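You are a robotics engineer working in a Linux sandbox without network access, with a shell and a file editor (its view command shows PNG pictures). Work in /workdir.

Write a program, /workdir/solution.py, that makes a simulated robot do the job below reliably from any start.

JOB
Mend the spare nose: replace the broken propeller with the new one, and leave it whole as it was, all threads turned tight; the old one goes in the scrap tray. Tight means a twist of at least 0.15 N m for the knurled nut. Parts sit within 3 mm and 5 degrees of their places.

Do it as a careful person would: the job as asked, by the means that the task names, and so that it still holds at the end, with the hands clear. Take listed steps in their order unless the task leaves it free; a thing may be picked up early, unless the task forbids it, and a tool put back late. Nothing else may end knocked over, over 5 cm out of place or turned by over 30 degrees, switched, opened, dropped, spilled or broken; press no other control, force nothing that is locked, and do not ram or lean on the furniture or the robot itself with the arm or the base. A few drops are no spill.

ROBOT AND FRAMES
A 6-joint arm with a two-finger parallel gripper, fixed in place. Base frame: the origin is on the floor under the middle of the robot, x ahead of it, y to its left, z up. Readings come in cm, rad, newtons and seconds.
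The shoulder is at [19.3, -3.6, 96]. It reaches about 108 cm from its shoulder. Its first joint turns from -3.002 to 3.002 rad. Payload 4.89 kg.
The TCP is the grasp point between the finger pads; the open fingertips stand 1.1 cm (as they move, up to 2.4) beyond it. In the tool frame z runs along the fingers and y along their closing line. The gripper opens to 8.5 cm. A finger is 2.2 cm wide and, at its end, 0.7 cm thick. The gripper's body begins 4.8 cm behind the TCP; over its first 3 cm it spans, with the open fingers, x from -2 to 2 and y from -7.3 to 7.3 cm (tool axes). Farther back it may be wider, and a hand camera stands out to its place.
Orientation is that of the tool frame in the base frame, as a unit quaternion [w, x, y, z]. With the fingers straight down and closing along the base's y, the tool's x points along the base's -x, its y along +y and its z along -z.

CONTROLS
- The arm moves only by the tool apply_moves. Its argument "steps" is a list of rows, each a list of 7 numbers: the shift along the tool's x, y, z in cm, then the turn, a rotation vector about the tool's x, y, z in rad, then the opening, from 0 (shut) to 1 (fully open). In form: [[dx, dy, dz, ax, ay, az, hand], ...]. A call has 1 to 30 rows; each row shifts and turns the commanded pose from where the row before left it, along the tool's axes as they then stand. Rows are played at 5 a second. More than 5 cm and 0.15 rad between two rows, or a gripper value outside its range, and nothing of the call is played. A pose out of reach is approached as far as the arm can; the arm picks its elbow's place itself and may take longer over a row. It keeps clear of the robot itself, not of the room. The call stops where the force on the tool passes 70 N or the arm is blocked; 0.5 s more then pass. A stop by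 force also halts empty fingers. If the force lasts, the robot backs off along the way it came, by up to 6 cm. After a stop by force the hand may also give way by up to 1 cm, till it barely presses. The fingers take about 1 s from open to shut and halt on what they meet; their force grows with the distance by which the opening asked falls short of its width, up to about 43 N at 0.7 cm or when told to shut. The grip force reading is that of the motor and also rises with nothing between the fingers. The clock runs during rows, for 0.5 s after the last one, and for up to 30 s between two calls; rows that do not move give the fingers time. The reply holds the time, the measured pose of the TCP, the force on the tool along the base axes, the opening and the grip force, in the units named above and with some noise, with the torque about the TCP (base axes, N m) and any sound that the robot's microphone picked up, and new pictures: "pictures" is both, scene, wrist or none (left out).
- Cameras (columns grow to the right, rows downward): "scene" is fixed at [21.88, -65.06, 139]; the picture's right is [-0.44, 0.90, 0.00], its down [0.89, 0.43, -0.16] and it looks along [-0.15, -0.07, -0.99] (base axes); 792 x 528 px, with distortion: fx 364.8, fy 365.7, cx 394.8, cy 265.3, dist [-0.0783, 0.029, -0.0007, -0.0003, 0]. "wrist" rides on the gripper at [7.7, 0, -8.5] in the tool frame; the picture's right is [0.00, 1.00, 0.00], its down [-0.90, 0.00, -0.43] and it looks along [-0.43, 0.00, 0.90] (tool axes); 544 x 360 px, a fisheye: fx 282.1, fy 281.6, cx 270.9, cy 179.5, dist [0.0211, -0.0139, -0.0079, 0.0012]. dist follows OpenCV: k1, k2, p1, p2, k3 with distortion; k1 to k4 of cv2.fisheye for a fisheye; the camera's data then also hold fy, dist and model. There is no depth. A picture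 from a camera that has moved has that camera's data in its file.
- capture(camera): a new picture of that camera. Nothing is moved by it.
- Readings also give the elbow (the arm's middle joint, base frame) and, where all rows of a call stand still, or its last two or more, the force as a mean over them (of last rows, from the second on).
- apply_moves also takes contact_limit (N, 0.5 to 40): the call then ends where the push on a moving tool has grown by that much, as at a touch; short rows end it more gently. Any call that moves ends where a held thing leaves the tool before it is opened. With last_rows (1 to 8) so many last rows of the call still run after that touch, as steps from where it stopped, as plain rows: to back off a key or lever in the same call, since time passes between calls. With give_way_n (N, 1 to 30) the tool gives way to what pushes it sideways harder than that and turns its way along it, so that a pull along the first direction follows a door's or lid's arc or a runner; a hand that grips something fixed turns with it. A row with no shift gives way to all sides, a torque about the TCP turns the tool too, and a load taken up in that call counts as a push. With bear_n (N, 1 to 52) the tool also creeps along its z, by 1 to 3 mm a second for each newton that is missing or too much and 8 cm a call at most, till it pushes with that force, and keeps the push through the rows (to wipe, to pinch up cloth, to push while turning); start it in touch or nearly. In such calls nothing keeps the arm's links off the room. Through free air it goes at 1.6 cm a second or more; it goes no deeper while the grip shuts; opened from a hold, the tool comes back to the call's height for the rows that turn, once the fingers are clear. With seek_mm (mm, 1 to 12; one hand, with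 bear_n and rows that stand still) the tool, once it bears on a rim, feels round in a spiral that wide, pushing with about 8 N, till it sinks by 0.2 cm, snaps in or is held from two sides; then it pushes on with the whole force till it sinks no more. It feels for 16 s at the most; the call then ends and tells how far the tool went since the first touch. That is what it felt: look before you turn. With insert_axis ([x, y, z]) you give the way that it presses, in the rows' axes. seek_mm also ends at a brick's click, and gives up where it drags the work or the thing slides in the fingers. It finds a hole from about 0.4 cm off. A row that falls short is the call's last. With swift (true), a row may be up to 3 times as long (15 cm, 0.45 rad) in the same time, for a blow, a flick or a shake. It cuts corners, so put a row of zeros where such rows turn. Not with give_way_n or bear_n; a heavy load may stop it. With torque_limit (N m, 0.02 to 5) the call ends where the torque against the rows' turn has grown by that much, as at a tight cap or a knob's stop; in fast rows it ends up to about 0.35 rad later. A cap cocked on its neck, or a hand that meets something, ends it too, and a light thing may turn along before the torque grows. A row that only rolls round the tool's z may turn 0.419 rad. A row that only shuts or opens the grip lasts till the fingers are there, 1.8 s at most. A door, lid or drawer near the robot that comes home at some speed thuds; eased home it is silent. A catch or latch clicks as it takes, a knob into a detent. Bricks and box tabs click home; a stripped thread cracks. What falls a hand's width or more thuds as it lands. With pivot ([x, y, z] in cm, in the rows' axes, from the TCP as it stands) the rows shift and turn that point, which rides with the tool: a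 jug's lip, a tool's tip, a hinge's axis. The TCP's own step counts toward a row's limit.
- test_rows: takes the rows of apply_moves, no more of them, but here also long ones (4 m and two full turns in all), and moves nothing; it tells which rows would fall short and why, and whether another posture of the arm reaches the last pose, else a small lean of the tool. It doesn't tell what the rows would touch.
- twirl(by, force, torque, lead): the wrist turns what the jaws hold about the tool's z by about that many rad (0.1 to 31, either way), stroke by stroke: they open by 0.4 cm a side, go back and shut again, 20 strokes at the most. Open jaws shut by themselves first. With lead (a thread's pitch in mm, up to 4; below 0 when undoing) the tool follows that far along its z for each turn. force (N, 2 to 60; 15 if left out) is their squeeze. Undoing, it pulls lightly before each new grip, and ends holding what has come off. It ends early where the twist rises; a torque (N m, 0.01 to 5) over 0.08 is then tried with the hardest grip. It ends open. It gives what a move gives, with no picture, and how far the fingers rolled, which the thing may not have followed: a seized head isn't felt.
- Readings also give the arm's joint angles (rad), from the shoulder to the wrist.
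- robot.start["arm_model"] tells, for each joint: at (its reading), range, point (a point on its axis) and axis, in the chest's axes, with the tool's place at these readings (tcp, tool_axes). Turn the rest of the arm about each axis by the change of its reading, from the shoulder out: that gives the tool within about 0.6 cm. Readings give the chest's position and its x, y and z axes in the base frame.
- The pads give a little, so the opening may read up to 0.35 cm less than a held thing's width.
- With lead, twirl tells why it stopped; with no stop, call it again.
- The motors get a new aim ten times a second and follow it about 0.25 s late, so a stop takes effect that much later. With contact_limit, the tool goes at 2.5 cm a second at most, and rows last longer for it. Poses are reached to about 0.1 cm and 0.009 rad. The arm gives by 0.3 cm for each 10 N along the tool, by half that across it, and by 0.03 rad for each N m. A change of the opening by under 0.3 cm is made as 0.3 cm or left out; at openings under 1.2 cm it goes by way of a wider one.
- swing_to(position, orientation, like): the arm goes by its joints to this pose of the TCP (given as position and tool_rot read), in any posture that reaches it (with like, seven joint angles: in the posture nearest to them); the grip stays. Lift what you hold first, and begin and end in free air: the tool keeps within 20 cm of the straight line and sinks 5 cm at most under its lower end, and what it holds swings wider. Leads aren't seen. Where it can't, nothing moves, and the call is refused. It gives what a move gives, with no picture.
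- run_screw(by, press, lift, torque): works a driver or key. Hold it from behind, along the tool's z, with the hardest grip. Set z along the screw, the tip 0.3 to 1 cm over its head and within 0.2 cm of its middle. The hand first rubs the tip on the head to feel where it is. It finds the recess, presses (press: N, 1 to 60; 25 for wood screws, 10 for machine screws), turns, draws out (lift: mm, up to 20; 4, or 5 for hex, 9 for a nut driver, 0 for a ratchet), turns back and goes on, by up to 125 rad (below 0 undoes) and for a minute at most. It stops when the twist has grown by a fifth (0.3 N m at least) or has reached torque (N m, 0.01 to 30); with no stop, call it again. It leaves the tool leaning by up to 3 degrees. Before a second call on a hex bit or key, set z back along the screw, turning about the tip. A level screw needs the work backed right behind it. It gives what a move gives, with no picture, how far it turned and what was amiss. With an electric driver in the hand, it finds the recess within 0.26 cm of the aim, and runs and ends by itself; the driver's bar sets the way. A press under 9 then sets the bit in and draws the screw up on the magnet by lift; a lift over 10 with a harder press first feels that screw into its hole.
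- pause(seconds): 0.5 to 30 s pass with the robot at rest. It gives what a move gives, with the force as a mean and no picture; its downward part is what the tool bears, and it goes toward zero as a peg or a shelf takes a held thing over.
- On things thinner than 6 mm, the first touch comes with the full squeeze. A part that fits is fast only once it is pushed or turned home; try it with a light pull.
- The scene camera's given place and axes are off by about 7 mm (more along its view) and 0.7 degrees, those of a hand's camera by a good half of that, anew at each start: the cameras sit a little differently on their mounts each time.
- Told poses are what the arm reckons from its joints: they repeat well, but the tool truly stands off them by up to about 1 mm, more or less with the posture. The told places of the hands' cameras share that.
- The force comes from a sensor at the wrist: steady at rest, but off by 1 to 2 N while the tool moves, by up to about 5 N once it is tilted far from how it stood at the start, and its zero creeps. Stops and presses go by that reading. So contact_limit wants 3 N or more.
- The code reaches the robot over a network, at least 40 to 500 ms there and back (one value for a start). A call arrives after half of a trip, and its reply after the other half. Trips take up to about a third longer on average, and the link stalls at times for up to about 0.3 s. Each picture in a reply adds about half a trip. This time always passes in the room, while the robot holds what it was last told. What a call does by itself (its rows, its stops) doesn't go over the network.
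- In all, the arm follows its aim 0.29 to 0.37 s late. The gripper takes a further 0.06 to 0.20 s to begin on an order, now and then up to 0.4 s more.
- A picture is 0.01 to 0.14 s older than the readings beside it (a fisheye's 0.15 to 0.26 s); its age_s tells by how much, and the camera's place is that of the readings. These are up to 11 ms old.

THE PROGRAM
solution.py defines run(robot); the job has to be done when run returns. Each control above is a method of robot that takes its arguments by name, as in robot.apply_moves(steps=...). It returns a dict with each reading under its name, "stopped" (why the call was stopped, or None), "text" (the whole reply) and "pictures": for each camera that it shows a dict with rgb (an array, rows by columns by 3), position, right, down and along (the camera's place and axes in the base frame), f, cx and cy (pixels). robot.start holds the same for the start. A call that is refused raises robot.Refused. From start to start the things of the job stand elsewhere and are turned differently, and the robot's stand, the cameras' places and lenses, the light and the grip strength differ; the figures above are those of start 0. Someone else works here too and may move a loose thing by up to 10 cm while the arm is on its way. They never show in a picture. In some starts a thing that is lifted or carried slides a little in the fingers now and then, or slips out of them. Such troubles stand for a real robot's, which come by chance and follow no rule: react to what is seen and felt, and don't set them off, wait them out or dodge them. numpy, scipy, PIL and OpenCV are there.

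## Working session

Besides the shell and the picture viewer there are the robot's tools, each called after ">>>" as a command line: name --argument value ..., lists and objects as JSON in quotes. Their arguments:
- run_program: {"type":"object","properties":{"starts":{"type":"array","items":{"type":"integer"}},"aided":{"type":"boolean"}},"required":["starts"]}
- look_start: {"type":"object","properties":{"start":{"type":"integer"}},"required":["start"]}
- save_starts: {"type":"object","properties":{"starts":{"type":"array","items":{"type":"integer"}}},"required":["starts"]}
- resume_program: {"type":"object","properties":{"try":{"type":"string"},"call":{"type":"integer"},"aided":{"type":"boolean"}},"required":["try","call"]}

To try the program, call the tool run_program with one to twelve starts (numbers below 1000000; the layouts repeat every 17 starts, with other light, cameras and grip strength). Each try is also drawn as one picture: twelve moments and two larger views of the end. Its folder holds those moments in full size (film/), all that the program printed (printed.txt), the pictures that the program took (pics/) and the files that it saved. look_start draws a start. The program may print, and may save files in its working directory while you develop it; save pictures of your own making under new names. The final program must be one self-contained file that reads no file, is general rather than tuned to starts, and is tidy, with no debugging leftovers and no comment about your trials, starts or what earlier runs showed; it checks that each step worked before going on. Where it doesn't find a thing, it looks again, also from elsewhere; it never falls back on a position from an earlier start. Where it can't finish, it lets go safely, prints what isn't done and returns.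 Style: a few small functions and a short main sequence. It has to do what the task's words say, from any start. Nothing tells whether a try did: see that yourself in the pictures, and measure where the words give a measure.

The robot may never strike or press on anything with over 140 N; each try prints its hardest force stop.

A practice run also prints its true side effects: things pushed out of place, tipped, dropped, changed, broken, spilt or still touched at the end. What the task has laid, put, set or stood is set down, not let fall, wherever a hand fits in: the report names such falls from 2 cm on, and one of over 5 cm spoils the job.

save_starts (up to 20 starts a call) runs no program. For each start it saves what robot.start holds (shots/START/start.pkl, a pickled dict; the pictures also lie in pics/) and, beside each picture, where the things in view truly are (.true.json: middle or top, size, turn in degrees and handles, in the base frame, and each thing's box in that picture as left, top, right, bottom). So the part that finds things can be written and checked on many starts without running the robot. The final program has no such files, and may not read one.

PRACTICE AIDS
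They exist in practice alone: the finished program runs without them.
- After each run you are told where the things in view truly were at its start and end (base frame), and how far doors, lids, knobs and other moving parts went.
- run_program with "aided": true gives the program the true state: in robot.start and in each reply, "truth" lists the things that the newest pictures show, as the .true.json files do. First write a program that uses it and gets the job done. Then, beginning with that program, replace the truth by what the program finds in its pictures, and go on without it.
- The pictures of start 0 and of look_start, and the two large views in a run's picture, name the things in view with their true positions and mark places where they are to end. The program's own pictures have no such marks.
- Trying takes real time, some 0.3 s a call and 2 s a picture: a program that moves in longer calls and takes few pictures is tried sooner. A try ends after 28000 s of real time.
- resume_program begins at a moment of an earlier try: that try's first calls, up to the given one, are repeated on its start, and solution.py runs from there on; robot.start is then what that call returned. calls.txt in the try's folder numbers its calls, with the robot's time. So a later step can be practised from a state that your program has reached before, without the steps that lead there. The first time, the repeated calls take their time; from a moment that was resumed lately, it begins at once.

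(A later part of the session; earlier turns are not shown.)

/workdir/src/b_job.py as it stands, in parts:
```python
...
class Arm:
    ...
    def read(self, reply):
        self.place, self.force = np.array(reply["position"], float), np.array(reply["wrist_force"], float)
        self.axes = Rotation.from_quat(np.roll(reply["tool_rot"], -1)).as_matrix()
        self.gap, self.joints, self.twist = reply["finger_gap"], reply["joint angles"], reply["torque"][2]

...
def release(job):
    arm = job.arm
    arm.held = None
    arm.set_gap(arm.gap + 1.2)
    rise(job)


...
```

```bash
cd /workdir; ls; cat build.sh; wc -l src/*.py; cat src/a_vision.py
```

```text
__pycache__
build.sh
dev
pics
runs
shots
solution.py
src
start0
#!/bin/sh
cd /workdir; cat src/a_vision.py src/b_job.py "$@" > solution.py && python3 -m py_compile solution.py && wc -l solution.py
  324 src/a_vision.py
  634 src/b_job.py
  958 total
"""Mend the spare nose: cone, nut, washer and broken propeller off; new propeller, washer, nut and cone on.

Lengths are in cm, angles in rad, places in the base frame.
"""
from collections import namedtuple
from contextlib import suppress
from itertools import combinations, islice, product

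import cv2
import numpy as np
from scipy.optimize import least_squares
from scipy.spatial.transform import Rotation

# width: across the grip; seat: its underside below the shaft's tip when fitted;
# hold, mark: height over its underside of the fingertips, and of what the camera measures
Part = namedtuple("Part", "name width seat hold mark")
CONE = Part("spinner cone", 3.94, 2.5, 0.6, 1.4)
NUT = Part("knurled nut", 2.38, 1.9, 0.1, 0.8)
WASHER = Part("washer", 2.08, 2.6, 0.1, 0.7)
OLD = Part("broken propeller", 1.9, 3.6, 0.15, 1.0)
NEW = Part("new propeller", 1.9, 3.6, 0.15, 0.6)
# foot: the middle of a part's underside; run: from a propeller's hub to a whole tip
Sighting = namedtuple("Sighting", "foot run views")
BLADE = 9.1                                   # hub to the middle of an orange tip
# taper: the higher, the more like a cylinder; on its side: the tilt of its axis, where along that it is gripped,
# and how far the hand leans to right it
Shape = namedtuple("Shape", "colour radius height taper lying belly lean")
SHAPES = {CONE: Shape("red", 1.85, 4.25, 3, 2.08, 1.0, 1.1), NUT: Shape("blue", 1.1, 0.9, 60, np.pi / 2, 0.45, 0.55)}
NOSE_HEIGHT = 13.0                            # bench to the shaft's tip
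USUAL_BENCH = 75.0                            # only aims the first look
Box = namedtuple("Box", "middle heading size")
TRAY, RACK, CRADLE = (24.5, 9.5, 2.6), (17.0, 5.2, 0.8), (13.0, 13.0, 1.2)
# hue from, hue to (degrees), least saturation (wood: over the bench's), least brightness
COLOURS = {"red": (-18, 11.5, 0.55, 0.2), "orange": (11.5, 27, 0.52, 0.4), "yellow": (30, 52, 0.8, 0.35),
           "blue": (-170, -120, 0.4, 0.1), "wood": (22, 55, 0.12, 0.55)}
UP = np.array([0.0, 0.0, 1.0])
DOWN = np.diag([-1.0, 1.0, -1.0])             # tool axes: fingers down, camera looking along +x


class Trouble(Exception):
    """A step did not come out as it should."""


class Lost(Trouble):
    """A thing was looked for everywhere, in vain."""


class Slipped(Trouble):
    """The held part has left the fingers."""


# ---------------------------------------------------------------- geometry

def way(angle):
    return np.stack([np.cos(angle), np.sin(angle), 0.0 * angle], -1)


def bearing(vector):
    return np.arctan2(vector[1], vector[0])


def wrap(angle, period=2 * np.pi):
    return (angle + period / 2) % period - period / 2


def at(point, z):
    return np.array([point[0], point[1], z], float)


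def apart(a, b):
    return np.hypot(a[0] - b[0], a[1] - b[1])


def unit(vectors):
    return vectors / np.linalg.norm(vectors, axis=-1, keepdims=True)


def turn(vector):
    return Rotation.from_rotvec(vector).as_matrix()


def facing(heading, pitch=0.0, roll=0.0):
    """Turn to a heading; pitch raises the front, roll the left side."""
    return Rotation.from_euler("ZXY", [heading, roll, -pitch]).as_matrix()


def upright(axes):
    """The nearest tool axes with the fingers straight down."""
    across = np.cross(axes[:, 2], -UP)
    return turn(across / np.sinc(np.arccos(min(1, -axes[2, 2])) / np.pi)) @ axes


def outside(box, places):
    """How far these places lie outside a box, seen from above; below zero inside it."""
    return (abs((places - box.middle) @ facing(box.heading))[..., :2] - np.array(box.size[:2]) / 2).max(-1)


def fingertips(gap):
    """How far the fingertips stand beyond the TCP."""
    return np.interp(gap, [0, 2.1, 3.6, 5.3, 8.5], [2.43, 2.4, 2.29, 2.04, 1.1])


# ---------------------------------------------------------------- seeing

class View:
    """One picture with its camera; `mount` corrects the camera's told place and axes."""

    def __init__(self, picture, mount=np.zeros(6)):
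        self.rgb = picture["rgb"]
        self.white = np.percentile(self.rgb.max(2), 80) / 255
        self.clear = np.ones(self.rgb.shape[:2])                   # what the hand does not hide
        self.clear[int(0.57 * len(self.clear)):] = 0
        self.lens = np.array([[picture["f"], 0, picture["cx"]],
                              [0, picture.get("fy", picture["f"]), picture["cy"]], [0, 0, 1.0]])
        self.dist = np.array(picture.get("dist", np.zeros(5)), float)
        self.model = cv2.fisheye if picture.get("model") == "fisheye" else cv2
        axes = np.array([picture["right"], picture["down"], picture["along"]], float).T
        self.told = np.array(picture["position"], float), Rotation.from_matrix(axes).as_matrix()
        self.remount(mount)

    def remount(self, mount):
        self.eye = self.told[0] + self.told[1] @ mount[:3]
        self.axes = self.told[1] @ turn(mount[3:])

    def rays(self, pixels):
        flat = self.model.undistortPoints(np.array(pixels, float).reshape(-1, 1, 2), self.lens, self.dist)[:, 0]
        return unit(np.c_[flat, np.ones(len(flat))] @ self.axes.T)

    def pixels(self, points):
        local = (np.reshape(points, (-1, 1, 3)) - self.eye) @ self.axes
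        local[..., 2] = np.maximum(local[..., 2], 0.01)
        pixels = self.model.projectPoints(local, np.zeros(3), np.zeros(3), self.lens, self.dist)[0]
        return pixels.reshape(*np.shape(points)[:-1], 2).astype(np.float32)

    def on_level(self, pixels, z):
        rays = self.rays(pixels)
        return self.eye + rays * (z - self.eye[2]) / np.minimum(rays[:, 2:], -0.01)

    def sample(self, points, image=None):
        """The picture, or a map of its size, at a 2-D array of points."""
        image = self.rgb if image is None else image
        return cv2.remap(image.astype(np.float32), self.pixels(points), None, cv2.INTER_LINEAR)

    def roughness(self, points):
        """How much the brightness varies over these points: little on a bare, flat patch."""
        return self.sample(points).mean(2).std() / (255 * self.white)

    def mask(self, colour):
        hue, saturation, value = cv2.split(hsv(cv2.GaussianBlur(self.rgb, (0, 0), 0.6)))
        hue = wrap(hue, 360)
        if colour == "black":
            return (value < 0.52 * self.white) & (value * saturation < 0.09)
        if colour == "light":
            return value > 0.55 * self.white
        first, last, pale, dark = COLOURS[colour]
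        if colour == "wood":
            pale += np.percentile(saturation[value > 0.7 * self.white], 30)
        return (first < hue) & (hue < last) & (saturation > pale) & (value > dark * self.white)

    def outlines(self, colour):
        mask = cv2.medianBlur(np.uint8(self.mask(colour)), 3)
        return cv2.findContours(mask, cv2.RETR_EXTERNAL, cv2.CHAIN_APPROX_SIMPLE)[0]


def hsv(rgb):
    return cv2.cvtColor(np.float32(rgb) / 255, cv2.COLOR_RGB2HSV)


def grid(centre, half, step):
    """Level square of points round the centre: rows run with y, columns with x."""
    x, y = np.meshgrid(*[np.arange(-int(half / step), int(half / step) + 1) * step] * 2)
    return centre + np.dstack([x, y, 0 * x])


def meet(views, points):
    """Where the lines of sight to these points meet, and by how much they miss each other."""
    rays = [unit(p - v.eye) for v, p in zip(views, points)]
    across = [np.eye(3) - np.outer(ray, ray) for ray in rays]
    point = np.linalg.solve(sum(across) + 1e-9 * np.eye(3), sum(a @ v.eye for a, v in zip(across, views)))
    return point, max(np.linalg.norm(a @ (point - v.eye)) for a, v in zip(across, views))


def calibrate(views):
    """The wrist camera's mount that brings the features shared by these views onto their epipolar lines."""
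    sift = cv2.SIFT_create(contrastThreshold=0.02, enable_precise_upscale=True)
    features = [sift.detectAndCompute(cv2.cvtColor(v.rgb, cv2.COLOR_RGB2GRAY), None) for v in views]
    pairs = []
    for i, j in zip(*np.triu_indices(len(views), 1)):
        (keys_i, marks_i), (keys_j, marks_j) = features[i], features[j]
        matches = cv2.BFMatcher().knnMatch(marks_i, marks_j, k=2) if min(len(keys_i), len(keys_j)) > 1 else []
        pixels = np.array([keys_i[m.queryIdx].pt + keys_j[m.trainIdx].pt
                           for m, other in matches if m.distance < 0.7 * other.distance]).reshape(-1, 4)
        pixels = pixels[np.linalg.norm(pixels[:, :2] - pixels[:, 2:], axis=1) > 3]   # not the fingers
        if len(pixels):
            a, b = views[i], views[j]
            pairs.append((a, b, a.rays(pixels[:, :2]) @ a.axes, b.rays(pixels[:, 2:]) @ b.axes))

    def errors(mount):
        for view in views:
            view.remount(mount)
        found = [np.zeros(0)]
        for a, b, rays_a, rays_b in pairs:
            rays_a, rays_b = rays_a @ a.axes.T, rays_b @ b.axes.T
            normal_a, normal_b = np.cross(a.eye - b.eye, rays_a), np.cross(a.eye - b.eye, rays_b)
            found.append(a.lens[0, 0] * (normal_a * rays_b).sum(1) / np.sqrt((normal_a ** 2 + normal_b ** 2).sum(1)))
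        return np.concatenate(found)

    mount = np.zeros(6)
    for limit, scale in ((12, 2), (2, 0.4), (1, 0.3)):
        good = abs(errors(mount)) < limit
        mount = least_squares(lambda m: np.r_[errors(m)[good], 0.5 * m[:3], 20 * m[3:]], mount,
                              loss="cauchy", f_scale=scale, x_scale=[1, 1, 1, 0.03, 0.03, 0.03]).x
    if (abs(errors(mount)) < 1).sum() < 100:
        raise Trouble("too little in the pictures to check the camera")
    return mount


def blobs(view, colour, z, least, most):
    """Middles of the compact patches of a colour whose area, taken at height z, lies within the bounds."""
    found = []
    for outline in view.outlines(colour):
        hull = cv2.convexHull(outline)
        if cv2.contourArea(outline) > max(4, 0.6 * cv2.contourArea(hull)):
            moments = cv2.moments(hull)
            point = view.on_level([moments["m10"] / moments["m00"], moments["m01"] / moments["m00"]], z)[0]
            slant = (view.eye[2] - z) / np.linalg.norm(view.eye - point)
            if least < slant * cv2.contourArea(np.float32(view.on_level(hull, z)[:, :2])) < most:
                found.append(point)
    return found


def noses(view, z):
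    """Cone-sized red patches, taken at height z, that have a yellow dome under them; likeliest first."""
    red, yellow = view.mask("red"), view.mask("yellow")
    found = []
    for point in blobs(view, "red", z, 6, 24):
        dome = grid(point - 7.5 * UP, 3, 0.25)
        found.append((view.sample(dome, yellow).sum() / (view.sample(dome, ~red).sum() + 1), point))
    return [point for share, point in sorted(found, key=lambda f: -f[0]) if share > 0.15]


def fit_shape(views, shape, middle):
    """Base, heading (from top to base) and tilt of the standing or lying shape that fits its outlines best."""
    normals, offsets = [], []
    for view in views:
        pixel, ahead = view.pixels(middle).tolist(), unit(middle - view.eye)
        rays = view.rays(max(view.outlines(shape.colour), key=lambda line: cv2.pointPolygonTest(line, pixel, True)))
        for side in unit(np.cross(way(np.arange(24) * np.pi / 12), ahead)):
            normals.append(unit(side - ahead * max(rays @ side / (rays @ ahead))))
            offsets.append(normals[-1] @ view.eye)
    heights = np.linspace(0, shape.height, 20)
    radii = shape.radius * (1 - (heights / shape.height) ** shape.taper) ** 0.5

    def errors(pose, tilt):
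        along = (normals @ facing(pose[3], tilt)[:, 2])[:, None]
        return normals @ pose[:3] + (along * heights + np.sqrt(1.0001 - along ** 2) * radii).max(1) - offsets

    fits = [(least_squares(errors, [*middle, heading], args=[tilt], loss="cauchy", f_scale=0.1), tilt)
            for heading, tilt in [(0, 0), *product(range(6), [shape.lying])]]
    fit, tilt = min(fits, key=lambda found: found[0].cost)
    return fit.x[:3], fit.x[3], tilt


def rings(view, centre, half, least, brightness=0.0):
    """Middles of grey faces with a washer's rim and hole, on the centre's level; clearest first."""
    step = max(0.04, half / 300)
    points = grid(centre, half + 1.5, step)
    image = cv2.GaussianBlur(view.sample(points), (0, 0), 0.05 / step)
    along_y, along_x = np.gradient(np.log(image + 20), step, axis=(0, 1))
    score = np.zeros(image.shape[:2], np.float32)
    for x, y, _ in way(np.arange(12) * np.pi / 12):
        edge = np.float32(np.minimum(np.linalg.norm(x * along_x + y * along_y, axis=2), 3)) ** 0.5
        for radius, weight in ((1.03, 2), (-1.03, 2), (0.3, 1), (-0.3, 1), (0.67, -2), (-0.67, -2)):
            shift = np.array([[1, 0, -radius * x / step], [0, 1, -radius * y / step]])
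            score += weight / 72 * cv2.warpAffine(edge, shift, edge.shape[::-1])
    _, saturation, value = cv2.split(hsv(cv2.blur(image, (int(1.4 / step),) * 2)))
    score *= (saturation < 0.4) & (value > brightness * view.white) & (view.sample(points, view.clear) > 0.5)
    peaks = (score > least) & (score == cv2.dilate(score, np.ones((int(2 / step),) * 2)))
    return list(points[peaks][np.argsort(-score[peaks])])


def rectangle(views, colour, size, centre, half, step=0.25):
    """The best match for a box of this colour and size on the light bench, or None."""
    points = grid(centre, half + size[0] / 2, step)
    votes, seen = 0, 1e-3
    for view in views:
        box = view.mask(colour)
        votes = votes + view.sample(points, view.clear * np.where(box, 1, -1 * view.mask("light")))
        seen = seen + view.sample(points, view.clear)
    around, matches = grid(np.zeros(3), size[0] / 2 + 3, step), []
    for angle in np.radians(np.arange(0, 180, 1.5)):
        out = np.maximum(abs(around @ way(angle)) - size[0] / 2, abs(around @ way(angle + np.pi / 2)) - size[1] / 2)
        inside = np.clip(0.5 - out / step, 0, 1)
        border = (out < 1.5) * (1 - inside)
        score = cv2.filter2D(votes / seen, -1, inside / inside.sum() - border / border.sum(), borderType=0)
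        score[apart(points.T, centre).T > half] = 0
        matches.append((score.max() / 2, points.reshape(-1, 3)[score.argmax()], angle))
    score, middle, angle = max(matches, key=lambda match: match[0])
    return Box(middle, angle, size) if score > 0.55 else None


def centre(part, points):
    """The part's middle among its marks."""
    return points[1] if part is OLD else np.mean(points, 0)


def marks(view, part, near, within):
    """Where a part may be in this view, nearest first: its middle, a propeller's two tips, or its tip and hub."""
    z = near[2]
    tips = [p for p in blobs(view, "orange", z, 0.45, 2.6) if apart(p, near) < within + BLADE]
    if part is CONE:
        found = [[p] for p in blobs(view, "red", z, 8, 20)]
    elif part is NUT:
        found = [[p] for p in blobs(view, "blue", z, 1.1, 7)]
    elif part is WASHER:
        found = [[p] for p in rings(view, near, within, 0.88, brightness=0.45)]
    elif part is OLD:
        found = [[tip, hub] for tip in tips for hub in rings(view, tip, BLADE, 0.75)
                 if abs(apart(tip, hub) - BLADE) < 1.8 and all(apart(2 * hub - tip, p) > 2 for p in tips)]
    else:
        found = [[a, b] for a, b in combinations(tips, 2)
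                 if abs(apart(a, b) - 2 * BLADE) < 2.5 and rings(view, (a + b) / 2, 1, 0.5)]
    found = [points for points in found if apart(centre(part, points), near) < within]
    return sorted(found, key=lambda points: apart(centre(part, points), near))
```

```bash
cd /workdir; cat src/b_job.py
```

```text
# ---------------------------------------------------------------- moving

class Arm:
    """The robot's controls in terms of the base frame; notices when the held part is gone."""

    def __init__(self, robot):
        self.robot, self.opening, self.mount, self.held = robot, 1.0, np.zeros(6), None
        self.chest = np.array(robot.start["chest position"]), np.array(robot.start["chest axes"]).T
        self.base = at(self.chest[0] + self.chest[1] @ robot.start["arm_model"]["point"][0], 0)
        self.read(robot.start)

    def read(self, reply):
        self.place, self.force = np.array(reply["position"], float), np.array(reply["wrist_force"], float)
        self.axes = Rotation.from_quat(np.roll(reply["tool_rot"], -1)).as_matrix()
        self.gap, self.joints, self.twist = reply["finger_gap"], reply["joint angles"], reply["torque"][2]

    def do(self, control, **arguments):
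        reply = getattr(self.robot, control)(**arguments)
        self.read(reply)
        if self.held and (self.gap < 0.6 * self.held.width or "left the tool" in reply["text"]):
            self.held = None
            raise Slipped("it slipped out of the fingers")
        return reply

    def stay(self, rows=3, **limits):
        return self.do("apply_moves", steps=[[0, 0, 0, 0, 0, 0, self.opening]] * rows, **limits)

    def set_gap(self, gap):
        self.opening = min(1.0, gap / 8.5)
        self.stay()

    def outward(self, place):
        """The heading at which the wrist's last joint stands in the middle of its range."""
        return bearing(place - self.base) - 0.17

    def easiest(self, heading, place):
        """The heading or its opposite, whichever turns the wrist less."""
        return self.outward(place) + wrap(heading - self.outward(place), np.pi)

    def rows(self, place, axes, step, angle):
        """Rows that lead round the base to a pose, turning the way that keeps the wrist within its range."""
        aim = self.place - self.axes @ (self.force @ self.axes * [0.015, 0.015, 0.03])   # before the arm gave
        first, last = (np.array([apart(p, self.base), bearing(p - self.base), p[2]]) for p in (aim, place))
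        z, w = Rotation.from_matrix(axes @ self.axes.T).as_quat()[2:]
        wrist = self.joints[6] + last[1] - first[1]
        yaw = wrist - wrap(wrist - 2 * np.arctan2(z, w))
        tilt = Rotation.from_matrix(turn(-yaw * UP) @ axes @ self.axes.T).as_rotvec()
        length = np.linalg.norm((last - first) * [1, max(first[0], last[0]), 1])
        poses = []
        for t in np.linspace(0, 1, int(max(length / step, (abs(yaw) + np.linalg.norm(tilt)) / angle)) + 2):
            radius, round_base, height = first + t * (last - first)
            poses.append((at(radius * way(round_base), height), turn(t * yaw * UP) @ turn(t * tilt) @ self.axes))
        return [np.r_[a.T @ (q - p), Rotation.from_matrix(a.T @ b).as_rotvec(), self.opening].tolist()
                for (p, a), (q, b) in zip(poses, poses[1:])]

    def go(self, place, axes=None, step=None, slack=0.4, **limits):
        """Move to a pose; with a contact_limit, tell whether a touch ended the move."""
        axes = self.axes if axes is None else axes
        for tolerance in (slack, 2 * slack):
            rows = self.rows(place, axes, step or (2 if self.held else 4), 0.14) + [[0] * 6 + [self.opening]]
            for first in range(0, len(rows), 30):
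                if self.do("apply_moves", steps=rows[first:first + 30], **limits)["stopped"] and limits:
                    return True
            askew = Rotation.from_matrix(self.axes.T @ axes).magnitude()
            if max(np.linalg.norm(self.place - place), 10 * askew) < tolerance:
                return False
        raise Trouble("the arm did not get there")

    def creep(self, place):
        return self.go(place, step=0.15, contact_limit=4)

    def reaches(self, place, axes):
        return "fall short" not in self.robot.test_rows(steps=self.rows(place, axes, 20, 0.7))["text"]

    def within_reach(self, place, axes):
        """The place, drawn toward the base as far as need be."""
        while apart(place, self.base) > 70 and not self.reaches(place, axes):
            place = place - 2 * way(bearing(place - self.base))
        return place

    def look(self, place, heading, pitch=0.0):
        axes = facing(heading, pitch) @ DOWN
        self.go(self.within_reach(place, axes), axes, slack=5)
        view = View(self.robot.capture(camera="wrist")["pictures"]["wrist"], self.mount)
        if self.held:
            middle = int(view.lens[0, 2])
            view.clear[:, middle - 35:middle + 35] = 0
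        return view

    def swing(self, joints):
        """Go by the joints to these angles, if the robot finds a way."""
        model = self.robot.start["arm_model"]
        place, axes = np.array(model["tcp"]), np.array(model["tool_axes"]).T
        for k in reversed(range(len(joints))):
            change = turn(np.array(model["axis"][k]) * (joints[k] - model["at"][k]))
            place, axes = model["point"][k] + change @ (place - model["point"][k]), change @ axes
        try:
            return self.do("swing_to", position=(self.chest[0] + self.chest[1] @ place).tolist(), like=joints,
                           orientation=np.roll(Rotation.from_matrix(self.chest[1] @ axes).as_quat(), 1).tolist())
        except self.robot.Refused:
            return None

    def raise_elbow(self):
        """An arm that starts leaning back over its base is brought into the usual elbow-up posture."""
        base, wrist = self.joints[0], self.joints[6]
        if abs(wrap(base - bearing(self.place - self.base))) > np.pi / 2:
            ways = product((-0.1, 0.1, -0.3), (1.3, 1.0), (0, 0.4, -0.4), (0, 0.7, -0.7))
            if not any(self.swing([base + aside, lift, 0.0, elbow, lift + elbow, np.pi / 2, wrist + roll])
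                       for lift, elbow, aside, roll in ways):
                raise Trouble("the arm cannot change its posture")


# ---------------------------------------------------------------- the work place

class Job:
    """What is known of the work place in this run."""

    def __init__(self, robot):
        self.arm = Arm(robot)
        self.tip = None                  # of the shaft
        self.heading = None              # along the fitted propeller
        self.run = None                  # from the broken propeller's hub to its whole tip
        self.cradle = self.rack = self.tray = self.stand = None      # the stand bears the new propeller
        self.spots = {}                  # part: where to lay it aside, and the heading for that
        self.places = {}                 # part: the middle of its underside, as last known
        self.seated = {CONE, NUT, WASHER, OLD}
        self.heights = {}                # part: its underside as seen before the repair
        self.grip = None                 # TCP and tool axes in the held part's frame
        self.whole_blade = 0             # whether the held propeller's whole blade is in front (1) or behind (-1)

    @property
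    def bench(self):
        return self.tip[2] - NOSE_HEIGHT

    def seat(self, part):
        return self.tip - part.seat * UP

    def over(self, place):
        """The TCP above a place, high enough to pass over the nose; parts are carried no higher than need be."""
        return at(place, self.tip[2] + (4.2 if self.arm.held else 6))

    def hand_for(self, foot, frame):
        return foot + frame @ self.grip[0], frame @ self.grip[1]


def nose_guesses(arm):
    """Likely places of the cone: from the scene camera, then from the wrist as it sweeps the bench."""
    z = USUAL_BENCH + NOSE_HEIGHT - 1
    yield from noses(View(arm.robot.capture(camera="scene")["pictures"]["scene"]), z)
    for angle in sorted(np.arange(-1.6, 1.7, 0.53), key=lambda a: abs(a - bearing(arm.place - arm.base))):
        yield from noses(arm.look(at(arm.base + 66 * way(angle), z + 28), angle), z)


def find_nose(arm):
    for guess in nose_guesses(arm):
        out = arm.outward(guess)
        views = [arm.look(guess + facing(out) @ [-12, side, 25], out) for side in (-6, 6)]
        for points in product(*(noses(view, guess[2])[:2] for view in views)):
            cone, miss = meet(views, points)
            if miss < 0.7 and any(apart(p, cone) < 1 for p in blobs(views[1], "red", cone[2], 9.5, 16)):
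                return cone, views
    raise Trouble("the nose is nowhere to be seen")


def survey(job):
    """Find the nose, check the wrist camera's mount round it, and find the rack, the tray and both propellers."""
    arm = job.arm
    arm.raise_elbow()
    cone, views = find_nose(arm)
    out = arm.outward(cone)
    for back, height, aside, pitch in ((7, 18, 1.1, 0), (7, 18, -0.6, 0), (7, 10, 0.4, 0.5), (0, 9, -1.5, 0),
                                       (0, 9, 1.5, 0)):
        views.append(arm.look(cone + facing(out) @ [-back, 0, height], out + aside, pitch))
    arm.mount = calibrate(views)
    job.tip = cone + (CONE.seat - CONE.mark) * UP
    foot = sight_at_seat(job, CONE).foot
    job.tip, job.heights[CONE] = foot + CONE.seat * UP, foot[2]
    blades = [tip - job.tip for view in views[-2:] for tip in blobs(view, "orange", job.seat(OLD)[2] + 0.6, 0.7, 2)
              if abs(apart(tip, job.tip) - BLADE) < 0.5]
    job.rack = rectangle(views[:4], "wood", RACK, at(job.tip, job.bench + RACK[2]), 22)
    if not blades or not job.rack:
        raise Trouble("the broken propeller or the rack is not to be seen")
    job.run = np.median(blades, 0)
    job.heading = arm.easiest(bearing(job.run), job.tip)
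    job.cradle = Box(job.tip, job.heading, CRADLE)
    job.places = {part: job.seat(part) for part in job.seated}
    job.spots = rack_spots(job, views[3])
    job.tray = find_tray(job, views[:4], at(job.tip, job.bench + 0.6 * TRAY[2]), 36)
    foot, run, _ = find(job, NEW)
    job.stand = Box(foot, bearing(run), (3.6, 3.6, foot[2] - job.bench))


def rack_spots(job, view):
    """Flat places on the rack, clear of its pegs, for the small parts; the bench before it for a propeller."""
    middle, angle, _ = job.rack
    spots = min(([middle + side * along * way(angle) for along in (-6.2, -1.6, 3.3)] for side in (1, -1)),
                key=lambda row: sum(view.roughness(grid(spot, 1.2, 0.1)) for spot in row))
    front = way(angle + np.pi / 2) * np.sign(way(angle + np.pi / 2) @ (middle - job.tip))
    spots += [at(middle + 5.5 * front + 0.3 * (spots[2] - spots[0]), job.bench)] * 2
    return {part: (spot, job.arm.easiest(angle, spot)) for part, spot in zip((CONE, WASHER, NUT, OLD, NEW), spots)}


def lookouts(job):
    """Wide views of the work place from several sides."""
    out = job.arm.outward(job.tip)
    for back, aside in ((12, 0.4), (3, 1.6), (3, -1.2), (-4, 0.4), (20, -0.5), (0, 2.6), (0, -2.4)):
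        yield job.arm.look(job.tip + facing(out) @ [-back, 0, 19], out + aside)


def find_tray(job, views, near, within):
    more = lookouts(job)
    while views:
        tray = rectangle(views, "black", TRAY, near, within)
        if tray:
            return tray
        views = list(islice(more, 2))
    raise Lost("the scrap tray is nowhere to be seen")


def hints(job, view, part, foot, within):
    """A part's marks in this view, but for look-alikes: the other loose parts and the letters in the tray."""
    others = [place for other, place in job.places.items() if other is not part and place[2] < job.bench + 3]
    return [points for points in marks(view, part, foot + part.mark * UP, within)
            if all(apart(centre(part, points), place) > 2 for place in others)
            and (part is not WASHER or outside(job.tray, points[0]) > 0)]


def sight(job, part, foot):
    """Measure a part that is near `foot` from two sides."""
    arm, seen, blind = job.arm, [], 0
    arm.opening = 1.0
    for aside in (1.57, -1.57, 1.57, 0.4, -0.9, 0.9, -0.4):
        view = arm.look(job.over(foot), arm.outward(foot) + aside)
        found = hints(job, view, part, foot, 11)
        blind += not found
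        if blind > 1 + 2 * bool(seen):
            break
        if found and apart(centre(part, found[0]), foot) > 3:
            foot, seen = at(centre(part, found[0]), foot[2]), []
        elif found:
            seen = seen[-1:] + [(view, found[0])]
        if found and len(seen) == 2:
            views, (a, b) = zip(*seen)
            ends, misses = zip(*(meet(views, pair) for pair in zip(a, b if apart(a[0], b[0]) < BLADE else b[::-1])))
            middle = centre(part, ends)
            if max(misses) < 0.25 and job.bench - 1 < middle[2] < job.tip[2] + 4 and marks(view, part, middle, 1.5):
                job.places[part] = middle - part.mark * UP
                return Sighting(job.places[part], ends[0] - middle, views)
    return None


def sight_at_seat(job, part):
    found = sight(job, part, job.seat(part))
    if not found or apart(found.foot, job.tip) > 2:
        raise Trouble(f"the {part.name} is not to be seen on the nose")
    return found


def find(job, part):
    """Measure a part where it was last known, or else wherever the wide views hint at it."""
    def guesses():
        if part in job.places:
            yield job.places[part]
        for view in lookouts(job):
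            for level, within in ((at(job.tip, job.bench + 0.7), 32), (job.seat(part), 4)):
                for points in hints(job, view, part, level, within)[:2]:
                    yield at(centre(part, points), level[2])

    refuted = []
    for guess in guesses():
        if all(np.linalg.norm(guess - other) > 1.5 for other in refuted):
            found = sight(job, part, guess)
            if found:
                return found
            refuted.append(guess)
    raise Lost(f"the {part.name} is nowhere to be seen")


# ---------------------------------------------------------------- taking and laying down

def rise(job):
    """Draw back along the fingers, then go up and bring the hand upright."""
    arm = job.arm
    if arm.place[2] < job.over(arm.place)[2] - 0.5:
        arm.do("apply_moves", steps=[[0, 0, -0.4, 0, 0, 0, arm.opening]] * 10)
        arm.go(arm.within_reach(job.over(arm.place), upright(arm.axes)), upright(arm.axes))


def approach(job, place, axes):
    """Go up, across, and down along the fingers to a pose; tell whether something was touched on the way down."""
    arm = job.arm
    rise(job)
    back = place - min(6, job.over(place)[2] - place[2]) * axes[:, 2]
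    arm.go(arm.within_reach(job.over(back), upright(axes)), upright(axes))
    return any(arm.go(p, axes, step=0.5, contact_limit=5) for p in (arm.within_reach(back, axes), place))


def grip_pose(part, foot, heading, pitch):
    """TCP and tool axes at which the fingers hold a part and clear what it lies on."""
    axes = facing(heading, pitch) @ DOWN
    pad = np.array([0.6 * np.sign(pitch), 0, fingertips(part.width)])
    return foot + (part.hold + 0.5 * abs(pitch)) * UP - axes @ pad, axes


def grasp(job, part, foot, stance, slope=0.0, feel=False):
    """Shut the fingers on a part; with `feel`, they first touch what it lies on."""
    arm = job.arm
    place, axes = grip_pose(part, foot, *stance)
    arm.set_gap(part.width + 1.5)
    if approach(job, place - 1.5 * axes[:, 2], axes):
        raise Trouble("something is in the way of the hand")
    if arm.creep(place - 0.8 * feel * UP):
        arm.go(arm.place + 0.22 * UP)
    if arm.place[2] > place[2] + 0.8:
        raise Trouble("something is in the way of the fingers")
    arm.set_gap(0)
    if abs(arm.gap - part.width) > 0.15:
        raise Trouble("the fingers did not get hold of it")
    arm.held, frame = part, facing(stance[0], slope)
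    job.grip = frame.T @ (place - foot), frame.T @ axes


def release(job):
    arm = job.arm
    arm.held = None
    arm.set_gap(arm.gap + 1.2)
    rise(job)


def lower(job, foot, frame):
    """Bring the held part down till it rests at about this pose."""
    place, axes = job.hand_for(foot, frame)
    if approach(job, place + 1.5 * UP, axes):
        raise Trouble("something is in the way")
    if not job.arm.creep(place - 1.5 * UP):
        raise Trouble("there is nothing to set it on")


def park(job, part):
    spot, heading = job.spots[part]
    lower(job, spot, facing(heading))
    job.places[part] = spot
    release(job)


def obstacles(job, part):
    """The nose with its lock pin, the other parts and the edges of the boxes, as balls: x, y, z, radius."""
    pin = job.tip - 6.3 * UP + 6.1 * way(bearing(job.rack.middle - job.tip))
    balls = [(*job.tip - 8.7 * UP, 5.5), (*job.tip - 2 * UP, 2), (*pin, 1)]
    balls += [(*job.places[other] + other.mark * UP, other.width / 2)
              for other in (CONE, NUT, WASHER) if other.name != part.name]
    if job.seated & {OLD, NEW}:
        balls += [(*job.seat(NEW) + 0.5 * UP + along * way(job.heading), 1.3) for along in range(-9, 10, 2)]
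    for middle, heading, size in (job.cradle, job.rack, job.stand, job.tray):
        for along, side in product(np.linspace(-0.5, 0.5, 21), (-0.5, 0.5)):
            for edge in np.array([[along, side, 1], [side, along, 1]]):
                balls.append((*at(middle, job.bench) + facing(heading) @ (edge * np.subtract(size, 0.7)), 0.6))
    return np.array(balls)


def overlap(balls, part, place, axes):
    """How deep the hand, opened for this part, would cut into these balls."""
    hand = [(7.7, 0, -9.5, 2.5), (0, 0, -17, 4.5), (0, 0, -24, 6)]
    for side, (y, z, radius) in product((-1, 1), ((1.1, 1.3, 0.9), (1.8, -1.5, 1.4), (3.2, -5, 2.2), (0.3, -10, 4))):
        hand.append((0, side * (y + part.width / 2), z, radius))
    hand = np.array(hand)
    distances = np.linalg.norm((place + hand[:, :3] @ axes.T)[:, None] - balls[:, :3], axis=2)
    return max(0, (hand[:, 3:] + balls[:, 3] - distances).max())


def best_stance(job, part, seen, choices, tried, liked=0.0):
    """The reachable heading and pitch that leave the fingers and the hand most room; new ones come first."""
    balls, pad = obstacles(job, part), grid(np.zeros(3), 1.3, 0.1) * [1, 0.4, 0]
    pads = np.vstack([pad + [0, side * (part.width / 2 + 1), 0.3] for side in (-1, 1)])

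    def cost(stance):
        heading, pitch = stance
        clutter = sum(view.roughness(seen.foot + pads @ facing(heading).T) for view in seen.views)
        again = sum(abs(wrap(heading - old[0], np.pi)) < 0.4 and pitch == old[1] for old in tried)
        effort = 2 * abs(pitch - liked) + wrap(heading - job.arm.outward(seen.foot)) ** 4 / 50
        return 2 * overlap(balls, part, *grip_pose(part, seen.foot, *stance)) + 6 * clutter + 1.5 * again + effort

    for stance in sorted(choices, key=cost):
        place, axes = grip_pose(part, seen.foot, *stance)
        if job.arm.reaches(place + 2 * UP, axes):
            tried.append(stance)
            return stance
    raise Trouble("it lies out of reach")


def drag_clear(job, part, seen, tried):
    """If a part lies too close by something to be gripped, draw it into the open under the shut fingertips."""
    arm, steps = job.arm, np.arange(10)
    paths = seen.foot + way(np.arange(16) * np.pi / 8)[:, None] * steps[:, None]
    room = [outside(job.cradle, paths) - (part in (OLD, NEW)), outside(job.rack, paths), outside(job.stand, paths)]
    lack = np.maximum(0, 2.7 - np.min([*room, abs(outside(job.tray, paths))], 0))
    cost = steps + 8 * lack + 99 * (np.maximum.accumulate(lack, 1) > lack[0, 0] + 0.3)
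    shift = paths.reshape(-1, 3)[cost.argmin()] - seen.foot
    if not shift.any() or seen.foot[2] > job.bench + 1.6:
        return False
    fingers, choices = part._replace(width=0, hold=1), product(np.arange(12) * np.pi / 6, (0, 0.55))
    place, axes = grip_pose(fingers, seen.foot, *best_stance(job, fingers, seen, choices, tried))
    arm.set_gap(0)
    if approach(job, place + 1.3 * UP, axes) or not arm.creep(place - 1.2 * UP):
        raise Trouble("the fingers cannot get at it")
    arm.go(arm.place + 1.1 * shift - 0.2 * UP, step=0.4, slack=2, contact_limit=12)
    job.places[part] = seen.foot + shift
    rise(job)
    return True


def stand_up(job, part, seen, tried):
    """If a part lies on its side, take it with its top toward the camera and tip it onto its base on the rack."""
    shape, depth = SHAPES[part], part.hold + 0.8
    base, heading, tilt = fit_shape(seen.views, shape, seen.foot + part.mark * UP)
    if not tilt:
        return False
    foot = base + shape.belly * facing(heading, tilt)[:, 2] - depth * UP
    choices = product([heading], (0.45, 0.25, 0, -0.4))
    grasp(job, part, foot, best_stance(job, part, seen._replace(foot=foot), choices, tried, liked=0.45))
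    rise(job)
    spot, poses = job.spots[part][0], []
    for aside in (-1.5, 1.5, -1.1, 1.8):                           # leaning sideways keeps the forearm high
        frame = facing(job.arm.outward(spot) + aside, -shape.lean) @ DOWN @ job.grip[1].T
        poses.append((spot + 1.9 * UP - depth * frame[:, 2], frame))
    poses.sort(key=lambda pose: overlap(obstacles(job, part), part, *job.hand_for(*pose)))
    lower(job, *next((pose for pose in poses if job.arm.reaches(*job.hand_for(*pose))), poses[0]))
    job.places[part] = spot
    release(job)
    return True


def take(job, part, tried):
    """Get the part into the hand, or else into a better place for that; tell whether it is held squarely."""
    seen = Sighting(job.seat(part), job.run, ()) if part in job.seated else find(job, part)
    if part is not CONE and len(tried) % 2 and drag_clear(job, part, seen, tried):
        return False
    if part in SHAPES and seen.views and stand_up(job, part, seen, tried):
        return False
    job.seated.discard(part)
    on_shaft = apart(seen.foot, job.tip) < 0.6
    spot, heading = (job.tip, job.heading) if on_shaft else job.spots[part]
    if part in (OLD, NEW):
        heading += wrap(bearing(seen.run) - heading, np.pi)
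        choices = product((heading, heading + np.pi), (0, 0.35, -0.35))
    else:
        choices = product(heading + np.arange(24) * np.pi / 12, (0, 0.25, 0.45, -0.45))
    if on_shaft or apart(seen.foot, spot) < 0.7 and not tried:
        tried.append((heading, 0))
    else:
        best_stance(job, part, seen, choices, tried)
    heading, pitch = tried[-1]
    job.whole_blade = np.sign(seen.run @ way(heading))
    slope = 0 if on_shaft else np.arcsin(job.whole_blade * seen.run[2] / BLADE)
    grasp(job, part, seen.foot, (heading, pitch), slope, feel=part is not CONE and seen.foot[2] < job.bench + 1.3)
    if part is NUT and on_shaft:
        unscrew(job)
    return not pitch and abs(slope) < 0.06


def move(job, part, put):
    """Take a part and put it; after a mishap, find it and take it afresh."""
    arm, tried = job.arm, []
    for _ in range(10):
        try:
            if arm.held:
                park(job, part)
                tried = []
            if take(job, part, tried) or (arm.held and put in (park, scrap)):
                tried = []
                return put(job, part)
        except Lost:
            raise
        except Trouble as trouble:
            print(f"{part.name}: {trouble}")
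            if isinstance(trouble, Slipped):
                job.places[part] = job.seat(part) if apart(arm.place, job.tip) < 1 else at(arm.place, job.bench)
            if not arm.held:
                release(job)
    raise Trouble(f"gave up on the {part.name}")


# ---------------------------------------------------------------- the steps

def measure_shaft(job):
    """See the shaft's axis in the nut, and feel the height of its tip."""
    arm = job.arm
    foot = sight_at_seat(job, NUT).foot
    job.heights[NUT] = foot[2]
    arm.set_gap(0)
    place = at(foot, job.tip[2] + fingertips(0))
    if approach(job, place + 1.2 * UP, facing(job.heading) @ DOWN) or not arm.creep(place - 0.8 * UP):
        raise Trouble("the shaft's tip is not where it was seen")
    job.tip = at(foot, arm.place[2] - fingertips(0) + 0.05)
    rise(job)


def unscrew(job):
    arm = job.arm
    arm.do("apply_moves", steps=[[0, 0, 0, 0, 0, -0.1, 0]] * 8)   # breaks it loose with the hardest grip
    arm.held = None
    if not any("come off" in arm.do("twirl", by=-25, force=20, lead=-1)["text"] for _ in range(5)):
        raise Trouble("it does not come off its thread")
    arm.held = NUT
    job.tip = at(arm.place, job.tip[2])                            # the fingers have centred on the shaft


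def scrap(job, part):
    """Lay the broken propeller lengthwise into the tray, rolling the hand where the tray is far."""
    arm = job.arm
    rise(job)
    out = arm.outward(job.tray.middle)
    views = [arm.look(job.over(job.tray.middle) + 12 * UP, out + aside) for aside in (-1.0, 0.3)]
    job.tray = find_tray(job, views, job.tray.middle, 14)
    heading = arm.easiest(job.tray.heading, job.tray.middle)
    foot = at(job.tray.middle - (0.8 + 1.35 * job.whole_blade) * way(heading), job.bench + 0.4)
    for roll in np.arange(5) * 0.12 * np.sign(wrap(out - heading)):
        frame = facing(heading, 0, roll)
        place, axes = job.hand_for(foot, frame)
        if arm.reaches(place + 3 * UP + way(out), axes):
            break
    lower(job, foot, frame)
    job.places[part] = foot
    release(job)
    hub, run, _ = find(job, part)
    if max(outside(job.tray, hub + end * run) for end in (1.11, -0.82)) > -0.4 or hub[2] > job.bench + 1.5:
        raise Trouble("it does not lie in the tray")


def fit(job, part, proud=0.0):
    """Lower the held part onto the shaft, feeling for the hole if need be, till it stands `proud` over its seat."""
    arm = job.arm
    place, axes = job.hand_for(job.seat(part) + proud * UP, facing(job.heading))
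    if not approach(job, place + (part.seat - proud + 1) * UP, axes):
        arm.creep(place - 0.7 * UP)
    for reach in (4, 8):
        if arm.place[2] > place[2] + 0.55:
            arm.stay(bear_n=6, seek_mm=reach)
    if abs(arm.place[2] - place[2]) > 0.55:
        raise Trouble("it does not go down the shaft")
    job.places[part] = job.seat(part)


def fit_propeller(job, part):
    fit(job, part)
    release(job)
    for _ in range(4):
        foot, run, _ = sight_at_seat(job, part)
        if abs(foot[2] - job.seat(part)[2]) > 0.5:
            raise Trouble("it does not lie on the backplate")
        askew = wrap(bearing(run) - job.heading, np.pi)
        if abs(askew) < 0.035:
            job.seated.add(part)
            return
        grasp(job, part, job.seat(part), (job.heading + askew, 0))
        job.arm.go(job.arm.place, facing(job.heading) @ DOWN)
        release(job)
    raise Trouble("it does not stay in line")


def fit_washer(job, part):
    fit(job, part)
    release(job)


def fit_nut(job, part):
    """Run the nut down its thread, then turn it in small steps with the hardest grip till it is tight."""
    arm = job.arm
    fit(job, part, proud=0.6)
    arm.held = None
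    if not any("rose to" in arm.do("twirl", by=25, force=20, lead=1, torque=0.3)["text"] for _ in range(5)):
        raise Trouble("it does not run down its thread")
    arm.set_gap(arm.gap)
    arm.go(job.hand_for(job.seat(part), facing(job.heading))[0], facing(job.heading) @ DOWN)
    slack = arm.twist
    arm.set_gap(0)
    for _ in range(40):
        if arm.twist - slack > 0.27:
            break
        arm.do("apply_moves", steps=[[0, 0, 0, 0, 0, 0.015, 0], [0] * 7])
    else:
        raise Trouble("it does not get tight")
    release(job)
    check_height(job, part)


def fit_cone(job, part):
    fit(job, part, proud=0.15)
    if "snap" not in job.arm.stay(8, bear_n=27)["text"]:
        raise Trouble("it does not snap on")
    job.arm.go(job.arm.place)
    release(job)
    check_height(job, part)


def check_height(job, part):
    if abs(sight_at_seat(job, part).foot[2] - job.heights[part]) > 0.3:
        raise Trouble("it does not sit as low as before")


def withdraw(job):
    """Set down what is still held and take the hand away."""
    with suppress(Trouble, job.arm.robot.Refused):
        if job.arm.held:
            park(job, job.arm.held)
    with suppress(Trouble, job.arm.robot.Refused):
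        if job.tip is not None:
            release(job)
            job.arm.look(job.tip + facing(job.arm.outward(job.tip)) @ [-14, 0, 20], job.arm.outward(job.tip))


def run(robot):
    job = Job(robot)
    steps = [("find the nose and its parts", survey),
             ("take the cone off", move, CONE, park),
             ("measure the shaft", measure_shaft),
             ("undo the nut", move, NUT, park),
             ("take the washer off", move, WASHER, park),
             ("lay the broken propeller in the scrap tray", move, OLD, scrap),
             ("fit the new propeller", move, NEW, fit_propeller),
             ("fit the washer", move, WASHER, fit_washer),
             ("tighten the nut", move, NUT, fit_nut),
             ("snap the cone on", move, CONE, fit_cone)]
    try:
        while steps:
            _, step, *arguments = steps[0]
            step(job, *arguments)
            steps.pop(0)
        print("The nose is mended.")
    except (Trouble, robot.Refused) as trouble:
        print(f"Stopped: {trouble}. Not done: " + "; ".join(step[0] for step in steps))
    withdraw(job)
```

```bash
cd /workdir; python3 - <<'E'
p='src/b_job.py'
s=open(p).read()
old="""    job.places[part] = spot
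    release(job)
    return True
"""
new="""    job.places[part] = spot
    release(job)
    tried.clear()
    return True
"""
assert s.count(old)==1
s=s.replace(old,new)
open(p,'w').write(s)
E
cat dev/hook.py; ./build.sh dev/hook.py; awk 'length>120{print FILENAME": "FNR}' src/*.py; python3 -m pyflakes src/b_job.py 2>&1 | head -3
```

```text
# ======== development hook
import pickle as _pk, builtins as _b, traceback as _tb
_LOG = open('log.txt', 'w'); _N = [0]; _T = {}; _C = [0]; _JOB = []
def _log(*a): _b.print(*a, file=_LOG, flush=True)
def print(*a): _log('PRINT', *a); _b.print('[%s]' % _C[0], *a)
np.set_printoptions(precision=2, suppress=True, linewidth=200)
_SKIP = ('elbow','joint angles','chest position','chest axes','clock','position','torque','wrist_force','finger_gap','gripper_force','tool_rot',"joints allow a turn about the tool's z of",'mean force')
class _Spy:
    def __init__(s, r): s.r = r; s.start = r.start; s.Refused = r.Refused; s.last = r.start
    def __getattr__(s, name):
        def call(**k):
            if name == 'apply_moves' and 'DROP' in globals(): k = DROP(s, k)
            l = getattr(s.r, name)(**k); _C[0] += 1
            for t in l.get('truth') or []: _T[t['name']] = t
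            if name == 'capture':
                _N[0] += 1; _pk.dump(dict(pic=l['pictures'][k['camera']], truth=l.get('truth'), mount=_JOB[0].arm.mount), open('%03d.pkl' % _N[0], 'wb')); _log('  pic', _N[0])
            elif name == 'test_rows':
                if 'every row' not in l['text']: _log('  test', l['text'][:110])
            else:
                s.last = l
                _log('  #%d' % _C[0], name[:5], l.get('clock'), l.get('position'), l.get('wrist_force'), l['torque'][2], l.get('finger_gap'), 'q7 %.1f' % l['joint angles'][6], {a: b for a, b in k.items() if a not in ('steps', 'position', 'orientation')} or '', *[x[:150] for x in l['text'].split('\n') if x.split(':')[0] not in _SKIP and 'changed by as much' not in x])
            return l
        return call
def _wrap(name):
    f = globals()[name]
    def g(*a, **k):
        _log(name.upper(), *[x.name if isinstance(x, Part) else np.array(x) if isinstance(x, tuple) else getattr(x, '__name__', x) for x in a[1:] if isinstance(x, Part) or not isinstance(x, (list, View, Sighting, product)) and np.ndim(x) < 2], k or '')
        r = f(*a, **k)
        if r is not None and name not in ('find_nose', 'rack_spots'): _log(' ->', name, *(r[:2] if name == 'sight' else [r]))
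        if name == 'sight':
            t = [v for n, v in _T.items() if a[1].name in n]
            if t: _log('    truth', t[0].get('centre'), t[0].get('foot_top_z'), t[0].get('yaw'), t[0].get('tilt'))
        return r
    g.__name__ = name; globals()[name] = g
for _n in ('sight', 'grasp', 'park', 'scrap', 'fit', 'lower', 'find_tray', 'calibrate', 'measure_shaft', 'rack_spots', 'find_nose', 'best_stance', 'fit_shape', 'drag_clear'): _wrap(_n)
_init = Job.__init__
def _i(s, r): _init(s, r); _JOB.append(s)
Job.__init__ = _i
_run = run
def run(robot): _run(_Spy(robot))
1001 solution.py
python3.13: No module named pyflakes
```

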